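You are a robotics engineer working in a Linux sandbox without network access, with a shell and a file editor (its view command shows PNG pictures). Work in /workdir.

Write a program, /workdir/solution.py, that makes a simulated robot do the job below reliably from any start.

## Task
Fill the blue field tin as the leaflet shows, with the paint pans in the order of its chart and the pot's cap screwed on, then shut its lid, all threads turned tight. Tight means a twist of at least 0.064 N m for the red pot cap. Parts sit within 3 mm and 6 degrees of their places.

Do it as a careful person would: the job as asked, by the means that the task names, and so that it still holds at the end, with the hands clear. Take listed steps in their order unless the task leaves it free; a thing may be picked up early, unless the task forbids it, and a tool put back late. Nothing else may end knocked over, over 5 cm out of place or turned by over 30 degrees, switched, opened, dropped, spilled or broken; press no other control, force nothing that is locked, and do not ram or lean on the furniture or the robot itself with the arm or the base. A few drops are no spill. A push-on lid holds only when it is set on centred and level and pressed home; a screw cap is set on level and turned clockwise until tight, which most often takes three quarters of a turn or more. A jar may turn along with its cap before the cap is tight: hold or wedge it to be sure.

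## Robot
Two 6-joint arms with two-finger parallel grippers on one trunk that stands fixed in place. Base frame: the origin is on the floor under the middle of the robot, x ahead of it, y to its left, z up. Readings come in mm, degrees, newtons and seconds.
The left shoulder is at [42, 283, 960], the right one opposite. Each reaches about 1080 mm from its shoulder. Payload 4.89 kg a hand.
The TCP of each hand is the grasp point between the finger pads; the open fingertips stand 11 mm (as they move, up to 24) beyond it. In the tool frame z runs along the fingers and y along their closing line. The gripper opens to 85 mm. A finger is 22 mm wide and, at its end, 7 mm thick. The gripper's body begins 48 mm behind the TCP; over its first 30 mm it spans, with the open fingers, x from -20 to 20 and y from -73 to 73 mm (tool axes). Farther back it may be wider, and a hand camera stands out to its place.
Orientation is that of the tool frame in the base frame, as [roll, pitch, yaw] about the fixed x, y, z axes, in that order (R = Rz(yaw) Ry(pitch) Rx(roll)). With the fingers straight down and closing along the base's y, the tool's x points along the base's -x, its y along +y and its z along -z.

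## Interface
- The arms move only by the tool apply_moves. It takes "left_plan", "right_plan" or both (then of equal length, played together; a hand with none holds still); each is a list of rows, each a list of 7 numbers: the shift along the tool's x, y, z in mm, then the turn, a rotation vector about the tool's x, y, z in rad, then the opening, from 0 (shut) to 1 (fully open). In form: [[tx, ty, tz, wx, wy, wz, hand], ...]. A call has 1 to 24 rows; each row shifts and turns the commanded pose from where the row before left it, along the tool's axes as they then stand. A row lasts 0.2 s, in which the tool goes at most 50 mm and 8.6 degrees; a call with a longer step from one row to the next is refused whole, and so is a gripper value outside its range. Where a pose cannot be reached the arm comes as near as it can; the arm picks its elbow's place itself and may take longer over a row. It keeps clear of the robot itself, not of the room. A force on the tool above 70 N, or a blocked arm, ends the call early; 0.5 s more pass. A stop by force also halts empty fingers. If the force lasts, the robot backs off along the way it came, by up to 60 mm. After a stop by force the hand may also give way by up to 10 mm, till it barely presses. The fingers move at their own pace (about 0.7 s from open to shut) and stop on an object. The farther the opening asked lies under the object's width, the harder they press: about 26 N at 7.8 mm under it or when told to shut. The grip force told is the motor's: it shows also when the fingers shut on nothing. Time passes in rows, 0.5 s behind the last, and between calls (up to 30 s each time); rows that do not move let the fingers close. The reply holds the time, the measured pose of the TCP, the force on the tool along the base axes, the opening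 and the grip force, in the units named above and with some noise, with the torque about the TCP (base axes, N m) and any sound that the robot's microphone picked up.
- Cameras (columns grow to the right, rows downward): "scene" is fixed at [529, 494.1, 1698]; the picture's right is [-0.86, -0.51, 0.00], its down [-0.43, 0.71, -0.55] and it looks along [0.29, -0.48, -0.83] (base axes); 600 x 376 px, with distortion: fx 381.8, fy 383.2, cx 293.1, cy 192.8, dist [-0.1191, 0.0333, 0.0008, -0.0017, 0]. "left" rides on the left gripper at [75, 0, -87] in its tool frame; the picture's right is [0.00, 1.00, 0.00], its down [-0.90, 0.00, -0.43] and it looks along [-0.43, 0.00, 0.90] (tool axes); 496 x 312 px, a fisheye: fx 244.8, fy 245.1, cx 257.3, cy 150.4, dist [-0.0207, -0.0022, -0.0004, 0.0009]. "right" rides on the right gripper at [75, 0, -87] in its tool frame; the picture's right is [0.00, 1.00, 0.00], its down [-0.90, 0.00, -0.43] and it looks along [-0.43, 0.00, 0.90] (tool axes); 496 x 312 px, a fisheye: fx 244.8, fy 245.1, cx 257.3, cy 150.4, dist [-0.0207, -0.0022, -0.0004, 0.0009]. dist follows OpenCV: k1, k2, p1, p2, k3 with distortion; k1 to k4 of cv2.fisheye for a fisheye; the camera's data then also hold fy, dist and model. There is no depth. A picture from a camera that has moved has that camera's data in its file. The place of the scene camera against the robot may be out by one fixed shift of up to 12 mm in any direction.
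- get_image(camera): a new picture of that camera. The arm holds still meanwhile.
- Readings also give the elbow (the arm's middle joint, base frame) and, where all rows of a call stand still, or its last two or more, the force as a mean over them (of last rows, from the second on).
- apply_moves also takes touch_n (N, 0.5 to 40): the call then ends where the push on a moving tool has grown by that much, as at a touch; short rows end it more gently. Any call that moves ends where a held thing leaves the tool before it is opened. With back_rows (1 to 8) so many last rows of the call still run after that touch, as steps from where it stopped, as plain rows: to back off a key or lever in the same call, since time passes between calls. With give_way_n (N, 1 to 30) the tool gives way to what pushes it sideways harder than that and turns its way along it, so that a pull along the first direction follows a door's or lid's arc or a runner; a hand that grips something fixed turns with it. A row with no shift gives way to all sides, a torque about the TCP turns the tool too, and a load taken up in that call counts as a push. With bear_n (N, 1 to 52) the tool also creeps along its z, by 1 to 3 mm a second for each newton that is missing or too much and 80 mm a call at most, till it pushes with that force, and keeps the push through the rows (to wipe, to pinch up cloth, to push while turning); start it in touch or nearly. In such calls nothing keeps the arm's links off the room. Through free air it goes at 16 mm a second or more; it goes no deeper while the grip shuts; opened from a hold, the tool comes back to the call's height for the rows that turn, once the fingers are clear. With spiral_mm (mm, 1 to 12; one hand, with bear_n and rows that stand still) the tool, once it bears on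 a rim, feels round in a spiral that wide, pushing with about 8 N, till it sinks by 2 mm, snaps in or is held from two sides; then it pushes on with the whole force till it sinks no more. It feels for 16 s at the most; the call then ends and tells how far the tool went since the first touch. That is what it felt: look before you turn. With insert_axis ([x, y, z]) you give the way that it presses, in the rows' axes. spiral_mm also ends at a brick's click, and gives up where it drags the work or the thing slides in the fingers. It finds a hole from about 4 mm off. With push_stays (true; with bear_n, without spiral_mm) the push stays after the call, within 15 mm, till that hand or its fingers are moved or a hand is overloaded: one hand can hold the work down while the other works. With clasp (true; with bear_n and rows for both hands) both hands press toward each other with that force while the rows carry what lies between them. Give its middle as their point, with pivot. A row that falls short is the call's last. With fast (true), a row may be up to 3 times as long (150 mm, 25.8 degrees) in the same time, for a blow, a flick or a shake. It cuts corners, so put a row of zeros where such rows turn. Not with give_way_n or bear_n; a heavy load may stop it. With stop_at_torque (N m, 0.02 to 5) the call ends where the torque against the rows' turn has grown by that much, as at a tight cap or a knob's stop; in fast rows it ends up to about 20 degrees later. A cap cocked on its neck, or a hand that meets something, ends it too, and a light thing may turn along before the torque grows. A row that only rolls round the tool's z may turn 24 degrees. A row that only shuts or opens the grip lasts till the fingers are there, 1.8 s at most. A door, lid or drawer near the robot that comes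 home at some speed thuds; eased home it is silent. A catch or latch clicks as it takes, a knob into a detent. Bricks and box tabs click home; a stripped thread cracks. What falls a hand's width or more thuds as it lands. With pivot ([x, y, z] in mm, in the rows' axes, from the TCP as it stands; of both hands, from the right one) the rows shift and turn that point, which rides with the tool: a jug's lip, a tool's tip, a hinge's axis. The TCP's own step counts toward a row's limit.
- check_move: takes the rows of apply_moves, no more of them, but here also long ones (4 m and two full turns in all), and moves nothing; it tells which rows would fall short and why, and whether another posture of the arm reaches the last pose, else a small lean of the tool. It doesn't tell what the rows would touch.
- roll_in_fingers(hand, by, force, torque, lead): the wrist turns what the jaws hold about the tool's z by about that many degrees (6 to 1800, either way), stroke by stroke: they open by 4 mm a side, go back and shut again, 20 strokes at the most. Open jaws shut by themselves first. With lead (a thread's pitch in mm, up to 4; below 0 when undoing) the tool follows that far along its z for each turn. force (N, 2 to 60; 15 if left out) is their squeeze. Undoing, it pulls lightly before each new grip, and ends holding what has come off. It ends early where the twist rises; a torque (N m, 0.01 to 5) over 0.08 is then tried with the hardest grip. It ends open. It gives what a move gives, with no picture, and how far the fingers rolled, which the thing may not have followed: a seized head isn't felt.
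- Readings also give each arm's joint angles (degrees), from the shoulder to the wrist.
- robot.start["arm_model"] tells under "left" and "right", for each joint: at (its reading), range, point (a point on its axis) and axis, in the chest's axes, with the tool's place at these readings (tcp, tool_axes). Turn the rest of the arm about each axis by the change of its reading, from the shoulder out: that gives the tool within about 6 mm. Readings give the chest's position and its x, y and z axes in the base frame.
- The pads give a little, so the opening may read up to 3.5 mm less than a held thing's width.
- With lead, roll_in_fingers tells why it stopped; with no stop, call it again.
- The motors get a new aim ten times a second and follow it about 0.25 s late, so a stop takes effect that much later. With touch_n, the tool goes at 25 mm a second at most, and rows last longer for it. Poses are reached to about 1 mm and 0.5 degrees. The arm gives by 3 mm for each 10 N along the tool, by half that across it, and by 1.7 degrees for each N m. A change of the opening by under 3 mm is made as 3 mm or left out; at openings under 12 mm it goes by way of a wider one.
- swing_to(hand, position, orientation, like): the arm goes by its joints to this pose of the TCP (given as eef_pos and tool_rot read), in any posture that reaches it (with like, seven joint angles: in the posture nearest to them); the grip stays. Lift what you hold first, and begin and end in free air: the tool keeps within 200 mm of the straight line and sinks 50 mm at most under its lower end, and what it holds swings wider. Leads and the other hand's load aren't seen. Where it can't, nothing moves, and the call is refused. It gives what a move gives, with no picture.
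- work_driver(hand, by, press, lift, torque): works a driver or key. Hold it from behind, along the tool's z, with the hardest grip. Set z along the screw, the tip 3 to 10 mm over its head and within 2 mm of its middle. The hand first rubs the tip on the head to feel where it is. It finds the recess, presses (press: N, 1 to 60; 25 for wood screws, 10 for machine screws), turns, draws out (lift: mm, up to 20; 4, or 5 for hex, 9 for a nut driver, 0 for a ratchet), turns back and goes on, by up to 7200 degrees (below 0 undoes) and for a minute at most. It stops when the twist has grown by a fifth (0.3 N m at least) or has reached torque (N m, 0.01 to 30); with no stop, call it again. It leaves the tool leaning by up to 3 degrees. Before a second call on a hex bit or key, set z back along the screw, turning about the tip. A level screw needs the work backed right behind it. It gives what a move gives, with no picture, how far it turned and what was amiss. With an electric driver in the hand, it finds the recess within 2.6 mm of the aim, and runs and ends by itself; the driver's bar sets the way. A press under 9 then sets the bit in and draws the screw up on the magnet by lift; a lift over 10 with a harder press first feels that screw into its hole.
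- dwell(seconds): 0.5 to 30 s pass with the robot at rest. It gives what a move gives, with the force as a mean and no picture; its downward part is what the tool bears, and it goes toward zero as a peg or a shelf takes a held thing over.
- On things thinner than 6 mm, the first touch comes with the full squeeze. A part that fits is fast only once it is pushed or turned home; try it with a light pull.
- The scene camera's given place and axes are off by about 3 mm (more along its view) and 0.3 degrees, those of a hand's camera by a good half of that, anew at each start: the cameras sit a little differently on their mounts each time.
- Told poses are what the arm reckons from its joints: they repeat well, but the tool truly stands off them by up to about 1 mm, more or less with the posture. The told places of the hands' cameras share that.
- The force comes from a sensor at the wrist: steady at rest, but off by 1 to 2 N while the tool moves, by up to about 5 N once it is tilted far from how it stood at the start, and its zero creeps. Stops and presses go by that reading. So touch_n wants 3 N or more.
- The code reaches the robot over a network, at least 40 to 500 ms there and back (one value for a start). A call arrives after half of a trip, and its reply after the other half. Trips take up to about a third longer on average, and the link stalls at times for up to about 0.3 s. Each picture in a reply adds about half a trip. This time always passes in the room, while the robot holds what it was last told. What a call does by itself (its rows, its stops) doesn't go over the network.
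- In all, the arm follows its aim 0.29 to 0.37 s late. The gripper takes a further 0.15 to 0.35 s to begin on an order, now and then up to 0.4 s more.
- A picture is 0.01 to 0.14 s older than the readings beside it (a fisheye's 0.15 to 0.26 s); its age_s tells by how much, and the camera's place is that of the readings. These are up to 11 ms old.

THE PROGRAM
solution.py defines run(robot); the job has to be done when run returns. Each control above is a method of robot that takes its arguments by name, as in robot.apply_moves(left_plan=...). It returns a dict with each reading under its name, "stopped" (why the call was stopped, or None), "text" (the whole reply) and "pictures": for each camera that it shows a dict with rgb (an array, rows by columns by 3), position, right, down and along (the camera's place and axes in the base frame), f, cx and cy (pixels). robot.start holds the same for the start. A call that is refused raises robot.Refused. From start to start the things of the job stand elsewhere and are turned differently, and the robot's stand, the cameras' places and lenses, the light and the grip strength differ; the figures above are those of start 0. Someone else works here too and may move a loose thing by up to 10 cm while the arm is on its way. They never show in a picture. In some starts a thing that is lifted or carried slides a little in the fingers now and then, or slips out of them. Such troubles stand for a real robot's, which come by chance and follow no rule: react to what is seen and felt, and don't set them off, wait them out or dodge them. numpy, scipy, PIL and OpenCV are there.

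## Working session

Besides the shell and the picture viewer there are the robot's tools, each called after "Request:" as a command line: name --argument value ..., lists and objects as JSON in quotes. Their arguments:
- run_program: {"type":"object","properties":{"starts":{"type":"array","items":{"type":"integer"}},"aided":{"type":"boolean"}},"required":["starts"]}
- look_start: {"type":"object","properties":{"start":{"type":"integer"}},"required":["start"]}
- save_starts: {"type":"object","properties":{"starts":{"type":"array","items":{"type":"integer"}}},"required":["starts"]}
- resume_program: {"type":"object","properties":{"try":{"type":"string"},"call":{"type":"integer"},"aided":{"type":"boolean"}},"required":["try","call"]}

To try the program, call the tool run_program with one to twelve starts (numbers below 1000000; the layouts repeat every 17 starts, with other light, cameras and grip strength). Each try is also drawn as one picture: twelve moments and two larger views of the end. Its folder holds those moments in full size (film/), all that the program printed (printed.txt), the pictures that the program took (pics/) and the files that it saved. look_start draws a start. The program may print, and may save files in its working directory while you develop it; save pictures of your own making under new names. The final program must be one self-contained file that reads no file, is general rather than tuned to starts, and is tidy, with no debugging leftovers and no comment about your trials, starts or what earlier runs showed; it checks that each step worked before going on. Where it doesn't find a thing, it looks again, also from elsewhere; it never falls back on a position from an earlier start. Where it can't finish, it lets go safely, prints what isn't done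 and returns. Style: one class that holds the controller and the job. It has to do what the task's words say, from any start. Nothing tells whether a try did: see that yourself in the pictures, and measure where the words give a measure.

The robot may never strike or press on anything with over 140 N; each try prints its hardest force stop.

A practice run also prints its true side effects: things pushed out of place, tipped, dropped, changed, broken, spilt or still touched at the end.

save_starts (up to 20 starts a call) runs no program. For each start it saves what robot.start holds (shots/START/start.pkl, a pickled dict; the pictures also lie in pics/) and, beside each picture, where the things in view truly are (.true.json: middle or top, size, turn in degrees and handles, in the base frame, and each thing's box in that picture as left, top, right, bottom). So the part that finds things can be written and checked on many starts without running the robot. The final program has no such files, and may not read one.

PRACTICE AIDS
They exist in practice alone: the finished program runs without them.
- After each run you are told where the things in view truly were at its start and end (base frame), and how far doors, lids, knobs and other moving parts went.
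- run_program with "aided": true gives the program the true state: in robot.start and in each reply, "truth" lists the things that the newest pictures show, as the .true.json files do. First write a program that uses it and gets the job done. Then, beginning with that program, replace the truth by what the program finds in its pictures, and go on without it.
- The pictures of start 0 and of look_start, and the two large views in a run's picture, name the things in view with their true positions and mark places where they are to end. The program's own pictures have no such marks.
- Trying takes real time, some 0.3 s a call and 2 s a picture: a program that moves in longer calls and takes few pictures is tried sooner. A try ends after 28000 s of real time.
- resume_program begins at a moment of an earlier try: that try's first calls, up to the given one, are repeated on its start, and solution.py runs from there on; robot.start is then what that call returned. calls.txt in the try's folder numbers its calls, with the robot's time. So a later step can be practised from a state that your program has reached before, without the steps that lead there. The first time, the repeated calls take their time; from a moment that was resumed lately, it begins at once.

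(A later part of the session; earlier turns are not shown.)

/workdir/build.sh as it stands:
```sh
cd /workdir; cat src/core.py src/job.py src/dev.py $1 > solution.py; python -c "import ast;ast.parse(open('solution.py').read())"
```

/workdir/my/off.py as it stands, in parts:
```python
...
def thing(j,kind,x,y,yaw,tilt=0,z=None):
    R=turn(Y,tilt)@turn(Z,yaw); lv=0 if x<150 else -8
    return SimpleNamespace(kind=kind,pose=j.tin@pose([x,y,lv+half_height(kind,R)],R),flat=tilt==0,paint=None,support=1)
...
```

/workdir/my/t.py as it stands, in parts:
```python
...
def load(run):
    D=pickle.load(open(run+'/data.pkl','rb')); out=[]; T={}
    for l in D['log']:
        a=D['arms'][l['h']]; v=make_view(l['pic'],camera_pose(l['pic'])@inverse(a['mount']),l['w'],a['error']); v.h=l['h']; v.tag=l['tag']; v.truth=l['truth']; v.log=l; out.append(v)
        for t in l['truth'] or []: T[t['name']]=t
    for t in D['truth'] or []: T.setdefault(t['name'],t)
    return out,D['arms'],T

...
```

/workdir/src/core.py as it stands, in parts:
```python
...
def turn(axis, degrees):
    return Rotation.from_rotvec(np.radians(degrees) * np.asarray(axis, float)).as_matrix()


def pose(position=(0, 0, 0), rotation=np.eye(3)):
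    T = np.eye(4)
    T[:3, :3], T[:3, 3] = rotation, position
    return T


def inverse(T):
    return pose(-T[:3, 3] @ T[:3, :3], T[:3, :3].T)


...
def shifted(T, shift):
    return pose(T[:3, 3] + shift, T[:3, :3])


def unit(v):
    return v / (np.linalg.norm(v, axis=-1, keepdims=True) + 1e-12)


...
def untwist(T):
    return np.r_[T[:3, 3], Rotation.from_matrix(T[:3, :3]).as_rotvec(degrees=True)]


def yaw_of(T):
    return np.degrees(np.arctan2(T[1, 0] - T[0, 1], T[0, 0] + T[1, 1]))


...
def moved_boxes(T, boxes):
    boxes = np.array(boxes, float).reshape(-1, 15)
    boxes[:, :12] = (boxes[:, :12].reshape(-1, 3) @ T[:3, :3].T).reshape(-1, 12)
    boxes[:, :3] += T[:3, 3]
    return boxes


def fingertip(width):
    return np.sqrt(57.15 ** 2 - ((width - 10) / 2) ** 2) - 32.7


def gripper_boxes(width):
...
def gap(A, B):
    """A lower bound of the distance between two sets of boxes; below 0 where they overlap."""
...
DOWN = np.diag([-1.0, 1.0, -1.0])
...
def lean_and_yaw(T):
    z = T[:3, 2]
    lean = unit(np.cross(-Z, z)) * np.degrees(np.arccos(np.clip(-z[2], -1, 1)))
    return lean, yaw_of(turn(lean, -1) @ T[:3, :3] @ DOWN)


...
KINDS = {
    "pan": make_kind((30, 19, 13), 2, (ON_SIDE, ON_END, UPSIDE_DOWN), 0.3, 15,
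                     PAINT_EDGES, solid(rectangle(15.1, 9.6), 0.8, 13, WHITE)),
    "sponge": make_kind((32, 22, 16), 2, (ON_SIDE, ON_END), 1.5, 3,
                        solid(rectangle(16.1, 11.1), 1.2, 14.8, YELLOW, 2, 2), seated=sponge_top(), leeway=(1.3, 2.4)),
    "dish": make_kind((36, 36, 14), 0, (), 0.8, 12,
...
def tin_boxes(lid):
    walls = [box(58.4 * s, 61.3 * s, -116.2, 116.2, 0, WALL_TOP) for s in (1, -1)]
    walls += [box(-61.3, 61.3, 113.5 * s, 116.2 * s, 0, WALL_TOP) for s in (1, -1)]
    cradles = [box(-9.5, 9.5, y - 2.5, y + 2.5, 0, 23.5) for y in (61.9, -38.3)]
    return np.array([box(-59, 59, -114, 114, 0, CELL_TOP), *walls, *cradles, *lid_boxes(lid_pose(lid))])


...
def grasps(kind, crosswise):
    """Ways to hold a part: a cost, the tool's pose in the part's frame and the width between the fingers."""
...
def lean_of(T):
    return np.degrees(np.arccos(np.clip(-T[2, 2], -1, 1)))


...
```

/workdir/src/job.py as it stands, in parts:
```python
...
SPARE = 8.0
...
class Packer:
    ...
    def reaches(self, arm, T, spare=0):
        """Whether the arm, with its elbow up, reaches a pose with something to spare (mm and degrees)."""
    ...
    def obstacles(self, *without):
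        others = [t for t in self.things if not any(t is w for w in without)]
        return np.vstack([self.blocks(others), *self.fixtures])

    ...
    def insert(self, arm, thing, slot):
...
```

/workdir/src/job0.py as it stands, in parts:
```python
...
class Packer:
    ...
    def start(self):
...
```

```bash
cd /workdir && sh build.sh && cat > my/d5.py <<'E'
import sys; sys.path.insert(0,'my'); from off import *
j=load('runs/021_start37/state/252.pkl'); print(j.tin[:3,3], yaw_of(j.tin), [a.shoulder for a in j.arms.values()], j.mat.half, untwist(inverse(j.tin)@j.mat.pose))
t=thing(j,'pan',165,-37,110,33); j.things.append(t)
import collections
for lid in (78,70):
  j.lid=lid; world=j.obstacles(t)
  for arm in j.arms.values():
    why=collections.Counter(); best=[]
    for cost,grip,width in grasps('pan',True):
        if cost>1.3: continue
        for S in KINDS['pan'].alike:
            T=t.pose@S@grip
            if lean_of(T)>60: continue
            r=[j.reaches(arm,shifted(T,d),SPARE) for d in (0,-20*T[:3,2],-45*T[:3,2],20*Z,40*Z)]
            body=np.vstack([gripper_boxes(width-2)[:8:4], gripper_boxes(width+8)])
            g=[gap(moved_boxes(shifted(T,d),body),world) for d in (0,-20*T[:3,2],-45*T[:3,2],20*Z,40*Z)]
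            why[(all(r),min(g)>0.5)]+=1
            if cost==0: best.append((width,lean_and_yaw(T)[0].round(),round(lean_and_yaw(T)[1]),r,np.round(g)))
    print(lid,arm.name,why)
    if lid==70 :
        for b in best: print('   ',*b)
E
python my/d5.py; ls runs/021_start37 runs/021_start37/film
```

```text
[785.   44.6 758. ] 0.19978629490128874 [array([ 59.9, 420. , 960. ]), array([  59.9, -420. ,  960. ])] [112.5 369.9] [41.2 -0.4 -0.   0.   0.  -0.1]
78 left Counter({(False, np.False_): 109, (True, np.False_): 15, (False, np.True_): 14})
78 right Counter({(False, np.False_): 109, (True, np.False_): 15, (False, np.True_): 14})
70 left Counter({(False, np.False_): 108, (True, np.False_): 15, (False, np.True_): 15})
    30.0 [ 24. -54.   0.] 11 [np.True_, np.True_, np.True_, np.True_, np.True_] [-59. -47. -45. -59. -49.]
    30.0 [ 22. -44.   0.] 12 [np.True_, np.True_, np.True_, np.True_, np.True_] [-48. -52. -57. -37. -30.]
    30.0 [ 20. -34.   0.] 13 [np.True_, np.True_, np.True_, np.True_, np.True_] [-42. -23. -30. -30. -37.]
    30.0 [ 18. -25.   0.] 14 [np.False_, np.False_, np.False_, np.False_, np.False_] [-39. -37. -35. -36. -29.]
    30.0 [ 15. -15.   0.] 15 [np.False_, np.False_, np.False_, np.False_, np.False_] [-22. -20. -18. -15.  -8.]
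    30.0 [13. -5.  0.] 16 [np.False_, np.False_, np.False_, np.False_, np.False_] [-2.  3.  9.  5. 12.]
    30.0 [10.  5. -0.] 17 [np.False_, np.False_, np.False_, np.False_, np.False_] [ 5. 12. 26. 14. 26.]
    30.0 [-8. 52.  0.] -158 [np.False_, np.False_, np.False_, np.False_, np.False_] [-32. -34. -37. -33. -37.]
    30.0 [ 7. 14. -0.] 18 [np.False_, np.False_, np.False_, np.False_, np.False_] [-1.  3. 10.  4. 17.]
    30.0 [-4. 42.  0.] -159 [np.False_, np.False_, np.False_, np.False_, np.False_] [-25. -26. -27. -25. -25.]
    30.0 [ 3. 24. -0.] 19 [np.False_, np.False_, np.False_, np.False_, np.False_] [ 2.  2.  2.  5. 12.]
    30.0 [-0. 33.  0.] -160 [np.False_, np.False_, np.False_, np.False_, np.False_] [-6. -6. -6. -6. -3.]
    30.0 [-0. 33.  0.] 20 [np.False_, np.False_, np.False_, np.False_, np.False_] [-6. -6. -6. -6. -3.]
    30.0 [ 3. 24. -0.] -161 [np.False_, np.False_, np.False_, np.False_, np.False_] [ 2.  2.  2.  5. 10.]
    30.0 [-4. 42.  0.] 21 [np.False_, np.False_, np.False_, np.False_, np.False_] [-25. -26. -27. -25. -25.]
    30.0 [ 7. 14. -0.] -162 [np.False_, np.False_, np.False_, np.False_, np.False_] [-1.  3. 10.  4. 17.]
    30.0 [-8. 52.  0.] 22 [np.False_, np.False_, np.False_, np.False_, np.False_] [-32. -34. -37. -33. -37.]
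    30.0 [10.  5. -0.] -163 [np.False_, np.False_, np.False_, np.False_, np.False_] [ 5. 12. 26. 14. 25.]
    30.0 [13. -5.  0.] -164 [np.False_, np.False_, np.False_, np.False_, np.False_] [ 1. 19. 39. 19. 31.]
    30.0 [ 15. -15.   0.] -165 [np.False_, np.False_, np.False_, np.False_, np.False_] [-3. 16. 23. 17. 33.]
    30.0 [ 18. -25.   0.] -166 [np.False_, np.False_, np.False_, np.False_, np.False_] [-15. -11.  -6.  -9.   4.]
    30.0 [ 20. -34.   0.] -167 [np.True_, np.True_, np.True_, np.True_, np.True_] [-42. -23. -30. -27. -12.]
    30.0 [ 22. -44.   0.] -168 [np.True_, np.True_, np.True_, np.True_, np.True_] [-48. -52. -57. -37. -30.]
    30.0 [ 24. -54.   0.] -169 [np.False_, np.False_, np.False_, np.False_, np.False_] [-59. -47. -45. -59. -49.]
    19.0 [-54.   1.   0.] -53 [np.False_, np.False_, np.True_, np.False_, np.False_] [-37. -30. -21. -24. -12.]
    19.0 [-46.   8.   0.] -56 [np.False_, np.False_, np.False_, np.False_, np.False_] [-39. -33. -25. -27. -15.]
    19.0 [41. 41. -0.] 98 [np.False_, np.False_, np.False_, np.False_, np.False_] [-11.  -1.  12.   9.  27.]
    19.0 [-38.  14.   0.] -59 [np.False_, np.False_, np.False_, np.False_, np.False_] [-43. -37. -30. -31. -18.]
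    19.0 [31. 40. -0.] 101 [np.False_, np.False_, np.False_, np.False_, np.False_] [-4.  9. 25. 16. 28.]
    19.0 [-29.  20.   0.] -61 [np.False_, np.False_, np.False_, np.False_, np.False_] [-36. -42. -36. -35. -22.]
    19.0 [20. 39. -0.] 104 [np.False_, np.False_, np.False_, np.False_, np.False_] [-3. 12. 30. 17. 29.]
    19.0 [-19.  25.   0.] -64 [np.False_, np.False_, np.False_, np.False_, np.False_] [-22. -28. -36. -22. -22.]
    19.0 [10. 36. -0.] 107 [np.False_, np.False_, np.False_, np.False_, np.False_] [-1. 15. 22. 16. 22.]
    19.0 [-10.  29.   0.] -67 [np.False_, np.False_, np.False_, np.False_, np.False_] [-23. -23. -23. -13.  -5.]
    19.0 [-0. 33.  0.] 110 [np.False_, np.False_, np.False_, np.False_, np.False_] [-6. -6. -6. -6. -3.]
    19.0 [-0. 33.  0.] -70 [np.False_, np.False_, np.False_, np.False_, np.False_] [-6. -6. -6. -6. -3.]
    19.0 [-10.  29.   0.] 113 [np.False_, np.False_, np.False_, np.False_, np.False_] [-23. -23. -23. -13.  -5.]
    19.0 [10. 36. -0.] -73 [np.False_, np.False_, np.False_, np.False_, np.False_] [-1.  5.  5. 15. 22.]
    19.0 [-19.  25.   0.] 116 [np.False_, np.False_, np.False_, np.False_, np.False_] [-22. -28. -36. -22. -22.]
    19.0 [20. 39. -0.] -76 [np.False_, np.False_, np.False_, np.False_, np.False_] [-3.  5.  9. 15. 25.]
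    19.0 [-29.  20.   0.] 119 [np.False_, np.False_, np.False_, np.False_, np.False_] [-36. -42. -36. -35. -22.]
    19.0 [31. 40. -0.] -79 [np.False_, np.False_, np.False_, np.False_, np.False_] [-4.  9. 25. 16. 25.]
    19.0 [-38.  14.   0.] 121 [np.False_, np.False_, np.False_, np.False_, np.False_] [-43. -37. -30. -31. -18.]
    19.0 [41. 41. -0.] -82 [np.False_, np.False_, np.False_, np.False_, np.False_] [-5.  5. 18. 13. 27.]
    19.0 [-46.   8.   0.] 124 [np.False_, np.False_, np.False_, np.False_, np.False_] [-39. -33. -25. -27. -15.]
    19.0 [-54.   1.   0.] 127 [np.False_, np.False_, np.True_, np.False_, np.False_] [-37. -30. -21. -24. -12.]
70 right Counter({(False, np.False_): 108, (True, np.False_): 15, (False, np.True_): 15})
    30.0 [ 24. -54.   0.] 11 [np.True_, np.True_, np.True_, np.True_, np.True_] [-59. -47. -45. -59. -49.]
    30.0 [ 22. -44.   0.] 12 [np.True_, np.True_, np.True_, np.True_, np.True_] [-48. -52. -57. -37. -30.]
    30.0 [ 20. -34.   0.] 13 [np.True_, np.True_, np.True_, np.True_, np.True_] [-42. -23. -30. -30. -37.]
    30.0 [ 18. -25.   0.] 14 [np.True_, np.True_, np.True_, np.True_, np.True_] [-39. -37. -35. -36. -29.]
    30.0 [ 15. -15.   0.] 15 [np.True_, np.True_, np.True_, np.True_, np.True_] [-22. -20. -18. -15.  -8.]
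    30.0 [13. -5.  0.] 16 [np.False_, np.False_, np.False_, np.False_, np.False_] [-2.  3.  9.  5. 12.]
    30.0 [10.  5. -0.] 17 [np.False_, np.False_, np.False_, np.False_, np.False_] [ 5. 12. 26. 14. 26.]
    30.0 [-8. 52.  0.] -158 [np.False_, np.False_, np.False_, np.False_, np.False_] [-32. -34. -37. -33. -37.]
    30.0 [ 7. 14. -0.] 18 [np.False_, np.False_, np.False_, np.False_, np.False_] [-1.  3. 10.  4. 17.]
    30.0 [-4. 42.  0.] -159 [np.False_, np.False_, np.False_, np.False_, np.False_] [-25. -26. -27. -25. -25.]
    30.0 [ 3. 24. -0.] 19 [np.False_, np.False_, np.False_, np.False_, np.False_] [ 2.  2.  2.  5. 12.]
    30.0 [-0. 33.  0.] -160 [np.False_, np.False_, np.False_, np.False_, np.False_] [-6. -6. -6. -6. -3.]
    30.0 [-0. 33.  0.] 20 [np.False_, np.False_, np.False_, np.False_, np.False_] [-6. -6. -6. -6. -3.]
    30.0 [ 3. 24. -0.] -161 [np.False_, np.False_, np.False_, np.False_, np.False_] [ 2.  2.  2.  5. 10.]
    30.0 [-4. 42.  0.] 21 [np.False_, np.False_, np.False_, np.False_, np.False_] [-25. -26. -27. -25. -25.]
    30.0 [ 7. 14. -0.] -162 [np.False_, np.False_, np.False_, np.False_, np.False_] [-1.  3. 10.  4. 17.]
    30.0 [-8. 52.  0.] 22 [np.False_, np.False_, np.False_, np.False_, np.False_] [-32. -34. -37. -33. -37.]
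    30.0 [10.  5. -0.] -163 [np.False_, np.False_, np.False_, np.False_, np.False_] [ 5. 12. 26. 14. 25.]
    30.0 [13. -5.  0.] -164 [np.False_, np.False_, np.False_, np.False_, np.False_] [ 1. 19. 39. 19. 31.]
    30.0 [ 15. -15.   0.] -165 [np.False_, np.False_, np.False_, np.False_, np.False_] [-3. 16. 23. 17. 33.]
    30.0 [ 18. -25.   0.] -166 [np.False_, np.False_, np.False_, np.False_, np.False_] [-15. -11.  -6.  -9.   4.]
    30.0 [ 20. -34.   0.] -167 [np.False_, np.False_, np.False_, np.False_, np.False_] [-42. -23. -30. -27. -12.]
    30.0 [ 22. -44.   0.] -168 [np.False_, np.False_, np.False_, np.False_, np.False_] [-48. -52. -57. -37. -30.]
    30.0 [ 24. -54.   0.] -169 [np.False_, np.False_, np.False_, np.False_, np.False_] [-59. -47. -45. -59. -49.]
    19.0 [-54.   1.   0.] -53 [np.False_, np.False_, np.False_, np.False_, np.False_] [-37. -30. -21. -24. -12.]
    19.0 [-46.   8.   0.] -56 [np.False_, np.False_, np.False_, np.False_, np.False_] [-39. -33. -25. -27. -15.]
    19.0 [41. 41. -0.] 98 [np.False_, np.False_, np.False_, np.False_, np.False_] [-11.  -1.  12.   9.  27.]
    19.0 [-38.  14.   0.] -59 [np.False_, np.False_, np.False_, np.False_, np.False_] [-43. -37. -30. -31. -18.]
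    19.0 [31. 40. -0.] 101 [np.False_, np.False_, np.False_, np.False_, np.False_] [-4.  9. 25. 16. 28.]
    19.0 [-29.  20.   0.] -61 [np.False_, np.False_, np.False_, np.False_, np.False_] [-36. -42. -36. -35. -22.]
    19.0 [20. 39. -0.] 104 [np.False_, np.False_, np.False_, np.False_, np.False_] [-3. 12. 30. 17. 29.]
    19.0 [-19.  25.   0.] -64 [np.False_, np.False_, np.False_, np.False_, np.False_] [-22. -28. -36. -22. -22.]
    19.0 [10. 36. -0.] 107 [np.False_, np.False_, np.False_, np.False_, np.False_] [-1. 15. 22. 16. 22.]
    19.0 [-10.  29.   0.] -67 [np.False_, np.False_, np.False_, np.False_, np.False_] [-23. -23. -23. -13.  -5.]
    19.0 [-0. 33.  0.] 110 [np.False_, np.False_, np.False_, np.False_, np.False_] [-6. -6. -6. -6. -3.]
    19.0 [-0. 33.  0.] -70 [np.False_, np.False_, np.False_, np.False_, np.False_] [-6. -6. -6. -6. -3.]
    19.0 [-10.  29.   0.] 113 [np.False_, np.False_, np.False_, np.False_, np.False_] [-23. -23. -23. -13.  -5.]
    19.0 [10. 36. -0.] -73 [np.False_, np.False_, np.False_, np.False_, np.False_] [-1.  5.  5. 15. 22.]
    19.0 [-19.  25.   0.] 116 [np.False_, np.False_, np.False_, np.False_, np.False_] [-22. -28. -36. -22. -22.]
    19.0 [20. 39. -0.] -76 [np.False_, np.False_, np.False_, np.False_, np.False_] [-3.  5.  9. 15. 25.]
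    19.0 [-29.  20.   0.] 119 [np.False_, np.False_, np.False_, np.False_, np.False_] [-36. -42. -36. -35. -22.]
    19.0 [31. 40. -0.] -79 [np.False_, np.False_, np.False_, np.False_, np.False_] [-4.  9. 25. 16. 25.]
    19.0 [-38.  14.   0.] 121 [np.False_, np.False_, np.False_, np.False_, np.False_] [-43. -37. -30. -31. -18.]
    19.0 [41. 41. -0.] -82 [np.False_, np.False_, np.False_, np.False_, np.False_] [-5.  5. 18. 13. 27.]
    19.0 [-46.   8.   0.] 124 [np.False_, np.False_, np.False_, np.False_, np.False_] [-39. -33. -25. -27. -15.]
    19.0 [-54.   1.   0.] 127 [np.False_, np.False_, np.False_, np.False_, np.False_] [-37. -30. -21. -24. -12.]
runs/021_start37:
calls.txt
film
film.png
log.pkl
notes.txt
pics
printed.txt
solution.py
state

runs/021_start37/film:
00_0s.png
01_41s.png
02_66s.png
03_115s.png
04_163s.png
05_205s.png
06_287s.png
07_362s.png
08_500s.png
09_690s.png
10_768s.png
11_862s.png
```

```bash
cd /workdir && cat > my/d6.py <<'E'
import sys; sys.path.insert(0,'my'); from off import *
j=load('runs/021_start37/state/252.pkl')
t=thing(j,'pan',165,-37,110,33); j.things.append(t)
def margin(arm,T):
    z = T[:3, 2]; wrist = T[:3, 3] - 242 * z - arm.shoulder
    heading = np.arctan2(wrist[1], wrist[0]) + arm.side * np.arcsin(min(1, 133.9 / np.hypot(*wrist[:2])))
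    across = np.array([-np.sin(heading), np.cos(heading), 0]); link = wrist - 99.7 * unit(np.cross(z, across)); yaw = lean_and_yaw(T)[1]
    return 812-np.linalg.norm(np.cross(link, across)), yaw-np.degrees(heading)
for lid in (78,66):
  j.lid=lid; lidb=moved_boxes(j.tin,tin_boxes(lid))
  for arm in j.arms.values():
    res=[]
    for yaw in (-175,-168,-160,-150,-140,-130,160,170):
      for lx in range(-20,21,5):
        for ly in range(-40,1,3):
            R=turn([lx,ly,0],1)@turn(Z,yaw)@DOWN
            T=pose(t.pose[:3,3]-R[:,2]*(fingertip(30)-0.3),R)
            m,w=margin(arm,T); g=gap(moved_boxes(T,gripper_boxes(40)),lidb)
            mis=np.degrees(np.arccos(abs(R[:,1]@t.pose[:3,0])))
            if m>0 and g>0 and abs(w)<170: res.append((round(mis),round(m),round(g),yaw,lx,ly,round(w)))
    print(lid,arm.name,len(res)); 
    for r in sorted(res,key=lambda r:r[0]-min(r[1],r[2]))[:6]: print('   mismatch,reach,gap,yaw,lx,ly,wrist',r)
import pickle
s=pickle.load(open(glob.glob('shots/*/start.pkl')[0],'rb')); print(s['arm_model']['left'])
E
python my/d6.py
```

```text
78 left 51
   mismatch,reach,gap,yaw,lx,ly,wrist (15, 2, 2, -168, 0, -16, -150)
   mismatch,reach,gap,yaw,lx,ly,wrist (24, 10, 12, -168, -10, -13, -153)
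   mismatch,reach,gap,yaw,lx,ly,wrist (16, 2, 2, -160, 0, -16, -142)
   mismatch,reach,gap,yaw,lx,ly,wrist (25, 10, 15, -175, -10, -13, -160)
   mismatch,reach,gap,yaw,lx,ly,wrist (17, 2, 4, -175, 0, -16, -157)
   mismatch,reach,gap,yaw,lx,ly,wrist (30, 18, 14, -175, -15, -13, -161)
78 right 22
   mismatch,reach,gap,yaw,lx,ly,wrist (15, 8, 15, -150, 20, -10, -163)
   mismatch,reach,gap,yaw,lx,ly,wrist (14, 11, 4, -150, 15, -13, -165)
   mismatch,reach,gap,yaw,lx,ly,wrist (16, 3, 4, -150, 10, -13, -166)
   mismatch,reach,gap,yaw,lx,ly,wrist (15, 19, 2, -150, 20, -13, -164)
   mismatch,reach,gap,yaw,lx,ly,wrist (26, 11, 12, 170, 15, -13, 155)
   mismatch,reach,gap,yaw,lx,ly,wrist (24, 8, 13, -140, 20, -10, -153)
66 left 166
   mismatch,reach,gap,yaw,lx,ly,wrist (12, 14, 12, -168, 5, -22, -148)
   mismatch,reach,gap,yaw,lx,ly,wrist (14, 14, 13, -175, 5, -22, -155)
   mismatch,reach,gap,yaw,lx,ly,wrist (3, 2, 4, -168, 15, -25, -145)
   mismatch,reach,gap,yaw,lx,ly,wrist (20, 23, 17, -168, -5, -19, -151)
   mismatch,reach,gap,yaw,lx,ly,wrist (16, 13, 17, -168, 0, -19, -149)
   mismatch,reach,gap,yaw,lx,ly,wrist (8, 13, 5, -168, 10, -25, -146)
66 right 104
   mismatch,reach,gap,yaw,lx,ly,wrist (15, 22, 22, -150, 15, -16, -165)
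   mismatch,reach,gap,yaw,lx,ly,wrist (15, 29, 21, -150, 20, -16, -164)
   mismatch,reach,gap,yaw,lx,ly,wrist (15, 19, 27, -150, 20, -13, -164)
   mismatch,reach,gap,yaw,lx,ly,wrist (15, 32, 16, -150, 15, -19, -165)
   mismatch,reach,gap,yaw,lx,ly,wrist (15, 39, 15, -150, 20, -19, -164)
   mismatch,reach,gap,yaw,lx,ly,wrist (17, 24, 16, -150, 10, -19, -167)
{'at': [-7.78, -9.66, 0.0, 106.01, 96.18, 90.02, -7.71], 'range': [[-170.0, 170.0], [-95.0, 112.0], [0.0, 0.0], [2.0, 164.0], [-66.0, 273.0], [-170.0, 170.0], [-175.0, 175.0]], 'point': [[60.0, 420.0, 0.0], [78.7, 283.3, 0.0], [78.7, 283.3, 0.0], [-9.7, 403.4, 419.0], [376.3, 456.2, 375.6], [393.5, 330.3, 375.6], [492.3, 343.9, 275.3]], 'axis': [[0.0, 0.0, -1.0], [-0.1354, 0.9908, 0.0], [0.0, 0.0, 0.0], [-0.1354, 0.9908, 0.0], [0.1354, -0.9908, 0.0], [0.9908, 0.1354, -0.0031], [0.0031, 0.0001, 1.0]], 'slides': [False, False, False, False, False, False, False], 'tcp': [491.8, 343.9, 133.2], 'tool_axes': [[-1.0, -0.0013, 0.0031], [-0.0013, 1.0, -0.0001], [-0.0031, -0.0001, -1.0]]}
```

View /workdir/runs/021_start37/film/11_862s.png

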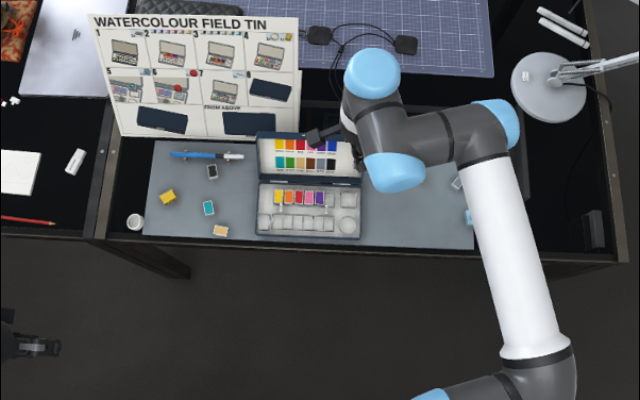

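```bash
cd /workdir && cat my/t.py | head -30; ls shots | tr '\n' ' '; python - <<'E'
import json,glob
f=sorted(glob.glob('shots/3/pics/*.true.json')); print(f); d=json.load(open(f[0])); print(str(d)[:900])
E
```

```text
import sys,pickle,json; sys.path.insert(0,'src')
from core import *
def V(run,n,mount=np.eye(4),w=None):
    d=pickle.load(open(f'{run}/{n}.pkl','rb'))
    p=d["pic"]; told=pose(p["position"],np.array([p["right"],p["down"],p["along"]]).T)
    return make_view(p,told@inverse(NOM),w or d.get("w",36),mount)
def overlay(v,edges,k=3,mask=None,win=None,reach=1.5):
    im=cv2.resize(v.rgb[:,:,::-1],None,fx=k,fy=k,interpolation=cv2.INTER_CUBIC)
    m=match(v,edges,reach,mask or ())
    if len(m[0]):
        for p,o,t in zip(project(v,m[0]),m[2],m[3]):
            c=(0,255,0) if t>.5 and abs(o)<.8 else (0,0,255) if t>.5 else (255,0,255)
            cv2.circle(im,tuple(np.round(((p+.5)*k-.5)*4).astype(int)),4,c,-1,shift=2)
    if win is not None:
        u=project(v,win[0]); r=win[1]; im=np.pad(im,((r*k,r*k),(r*k,r*k),(0,0)))
        u=np.clip(u,0,[495,311]); a,b=int(u[0]*k),int(u[1]*k); im=im[b:b+2*r*k,a:a+2*r*k]
    return im
def tile(ims,n):
    ims=list(ims)
    while len(ims)%n: ims.append(np.zeros_like(ims[0]))
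    return np.vstack([np.hstack(ims[i:i+n]) for i in range(0,len(ims),n)])
np.set_printoptions(precision=2,suppress=True,linewidth=200)
NOM=pose([75,0,-87],turn(Y,-25.5)@turn(Z,90))
CAL=pickle.load(open('my/cal.pkl','rb'))
TINE=np.vstack([hollow(rectangle(58.4,113.5),4,13.4,WHITE,5,8),(lambda o:o[o[:,0]<60])(solid(rectangle(61.3,116.2),0.8,13.4,-WHITE,5,8))])
def rect(v,T,xr,yr,z,res):
    x,y=np.meshgrid(np.arange(xr[1],xr[0],-res),np.arange(yr[1],yr[0],-res),indexing='ij')
    u=project(v,apply(T,np.stack([x,y,0*x+z],-1))).astype(np.float32)
    return cv2.remap(v.rgb.astype(np.float32),u[...,0],u[...,1],cv2.INTER_CUBIC),sample(v.mask,u)
def ticks(im,xr,yr,res,step=10):
0 1 10 11 12 13 14 15 16 2 3 35 37 39 4 42 5 6 7 8 9 ['shots/3/pics/000_left.true.json', 'shots/3/pics/000_right.true.json', 'shots/3/pics/000_scene.true.json']
{'time_s': 0.0, 'things': [{'name': 'blue field tin', 'centre': [788.0, 45.0, 769.0], 'size': [232.0, 125.0, 22.0], 'yaw': -90.0, 'tilt': 0, 'foot_top_z': [758.0, 780.0], 'box': [93, 189, 185, 238]}, {'name': 'yellow paint pan', 'centre': [814.0, -115.0, 764.0], 'size': [19.0, 30.0, 13.0], 'yaw': -81.0, 'tilt': 0, 'foot_top_z': [758.0, 771.0], 'box': [87, 209, 99, 222]}, {'name': 'orange paint pan', 'centre': [753.0, 335.0, 764.0], 'size': [19.0, 30.0, 13.0], 'yaw': 39.0, 'tilt': 0, 'foot_top_z': [758.0, 771.0], 'box': [247, 200, 263, 215]}, {'name': 'red paint pan', 'centre': [718.0, -275.0, 764.0], 'size': [19.0, 30.0, 13.0], 'yaw': 69.0, 'tilt': 0, 'foot_top_z': [758.0, 771.0], 'box': [42, 175, 49, 188]}, {'name': 'pink paint pan', 'centre': [830.0, 443.0, 756.0], 'size': [19.0, 30.0, 13.0], 'yaw': 74.0, 'tilt': 0, 'foot_top_z': [750.0, 763.0], 'box': [294, 223, 307, 236]}, {'name': '
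```

```bash
cd /workdir && grep -rh -i "itself\|clear of\|short" runs/*/notes.txt runs/*/printed.txt | cut -c1-260 | sort | uniq -c | sort -rn | head -5; sed -n 1,12p runs/021_start37/calls.txt | cut -c1-250
```

```text
      2 left hand out of reach, approached as far as the arm can: row 1 (row 1: joint 3 at its end (1 is at the shoulder); short by 11.0 mm and 0.0 degrees)
      1 left hand out of reach, approached as far as the arm can: row 5 (row 5: joint 3 at its end (1 is at the shoulder); short by 6.0 mm and 0.0 degrees)
      1 left hand out of reach, approached as far as the arm can: row 1 (row 1: joint 3 at its end (1 is at the shoulder); short by 12.0 mm and 0.0 degrees)
1 2.0 s apply_moves
2 3.9 s apply_moves
3 7.2 s apply_moves
4 7.2 s get_image
5 9.4 s apply_moves
6 9.5 s get_image
7 12.8 s apply_moves
8 12.9 s get_image
9 16.2 s apply_moves
10 16.2 s get_image
11 19.5 s apply_moves
12 19.6 s get_image
```

```bash
cd /workdir && cat > my/lay.py <<'E'
import json,glob,numpy as np
for s in range(17):
    T={}
    for f in glob.glob(f'shots/{s}/pics/*.true.json'):
        for t in json.load(open(f))['things']: T[t['name']]=t
    for f in glob.glob(f'runs/*/log.pkl')[:0]: pass
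    tin=T['blue field tin']; c=np.array(tin['centre'])
    out=[]
    for n,t in T.items():
        d=np.array(t['centre'])-c
        if n!='blue field tin' and (d[0]>50 and abs(d[1])<230 or t['tilt']>10): out.append('%s(%d,%d,t%d)'%(n.replace(' paint pan',''),d[0],d[1],t['tilt']))
    print(s,c[:2],tin['yaw'],len(T),' '.join(out))
E
python my/lay.py
```

```text
0 [788. -55.] -90.0 16 orange(33,380,t33) beige(75,206,t0) brown(-17,-384,t90) small wiping sponge(-56,383,t16) square water pot(119,-191,t0)
1 [788.  -5.] -90.0 16 green(136,-210,t0)
2 [738. -55.] -90.0 16 red(138,-192,t0) square water pot(90,-186,t0)
3 [788.  45.] -90.0 16 black(77,223,t0) little mixing dish(-47,386,t15) blue water brush(114,240,t90)
4 [738. -55.] -90.0 16 yellow(45,-381,t39) teal(61,200,t0)
5 [788.  95.] -90.0 16 pink(74,210,t0) blue(102,-176,t0)
6 [738.  45.] -90.0 16 yellow(129,-154,t0) grey(80,-174,t0) black(69,185,t0) square water pot(-61,-387,t13) blue water brush(114,240,t90)
7 [ 788. -105.] -90.0 16 brown(125,-154,t0) grey(75,-384,t18) square water pot(133,-218,t0)
8 [688.  -5.] -90.0 16 blue(160,-134,t23) green(74,-220,t0) black(-16,384,t31) little mixing dish(116,378,t21)
9 [ 738. -105.] -90.0 16 brown(91,-166,t0) grey(54,-215,t0) black(78,181,t0)
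10 [ 738. -105.] -90.0 16 red(92,-136,t0) pink(82,214,t0) square water pot(47,-384,t14)
11 [863. -15.] 89.0 16 
12 [788.  95.] -90.0 16 grey(108,-174,t0)
13 [688. -55.] -90.0 16 red(59,-204,t0) blue(70,-153,t0) black(53,156,t0) square water pot(143,-158,t0)
14 [638.  -5.] -90.0 16 blue(54,-385,t15) green(90,-158,t0) beige(72,217,t0)
15 [788.  45.] -90.0 16 purple(-39,383,t17)
16 [ 688. -105.] -90.0 16 red(-63,-378,t38) blue(113,-384,t16) teal(119,379,t35) small wiping sponge(-42,387,t28) square water pot(105,-163,t0)
```

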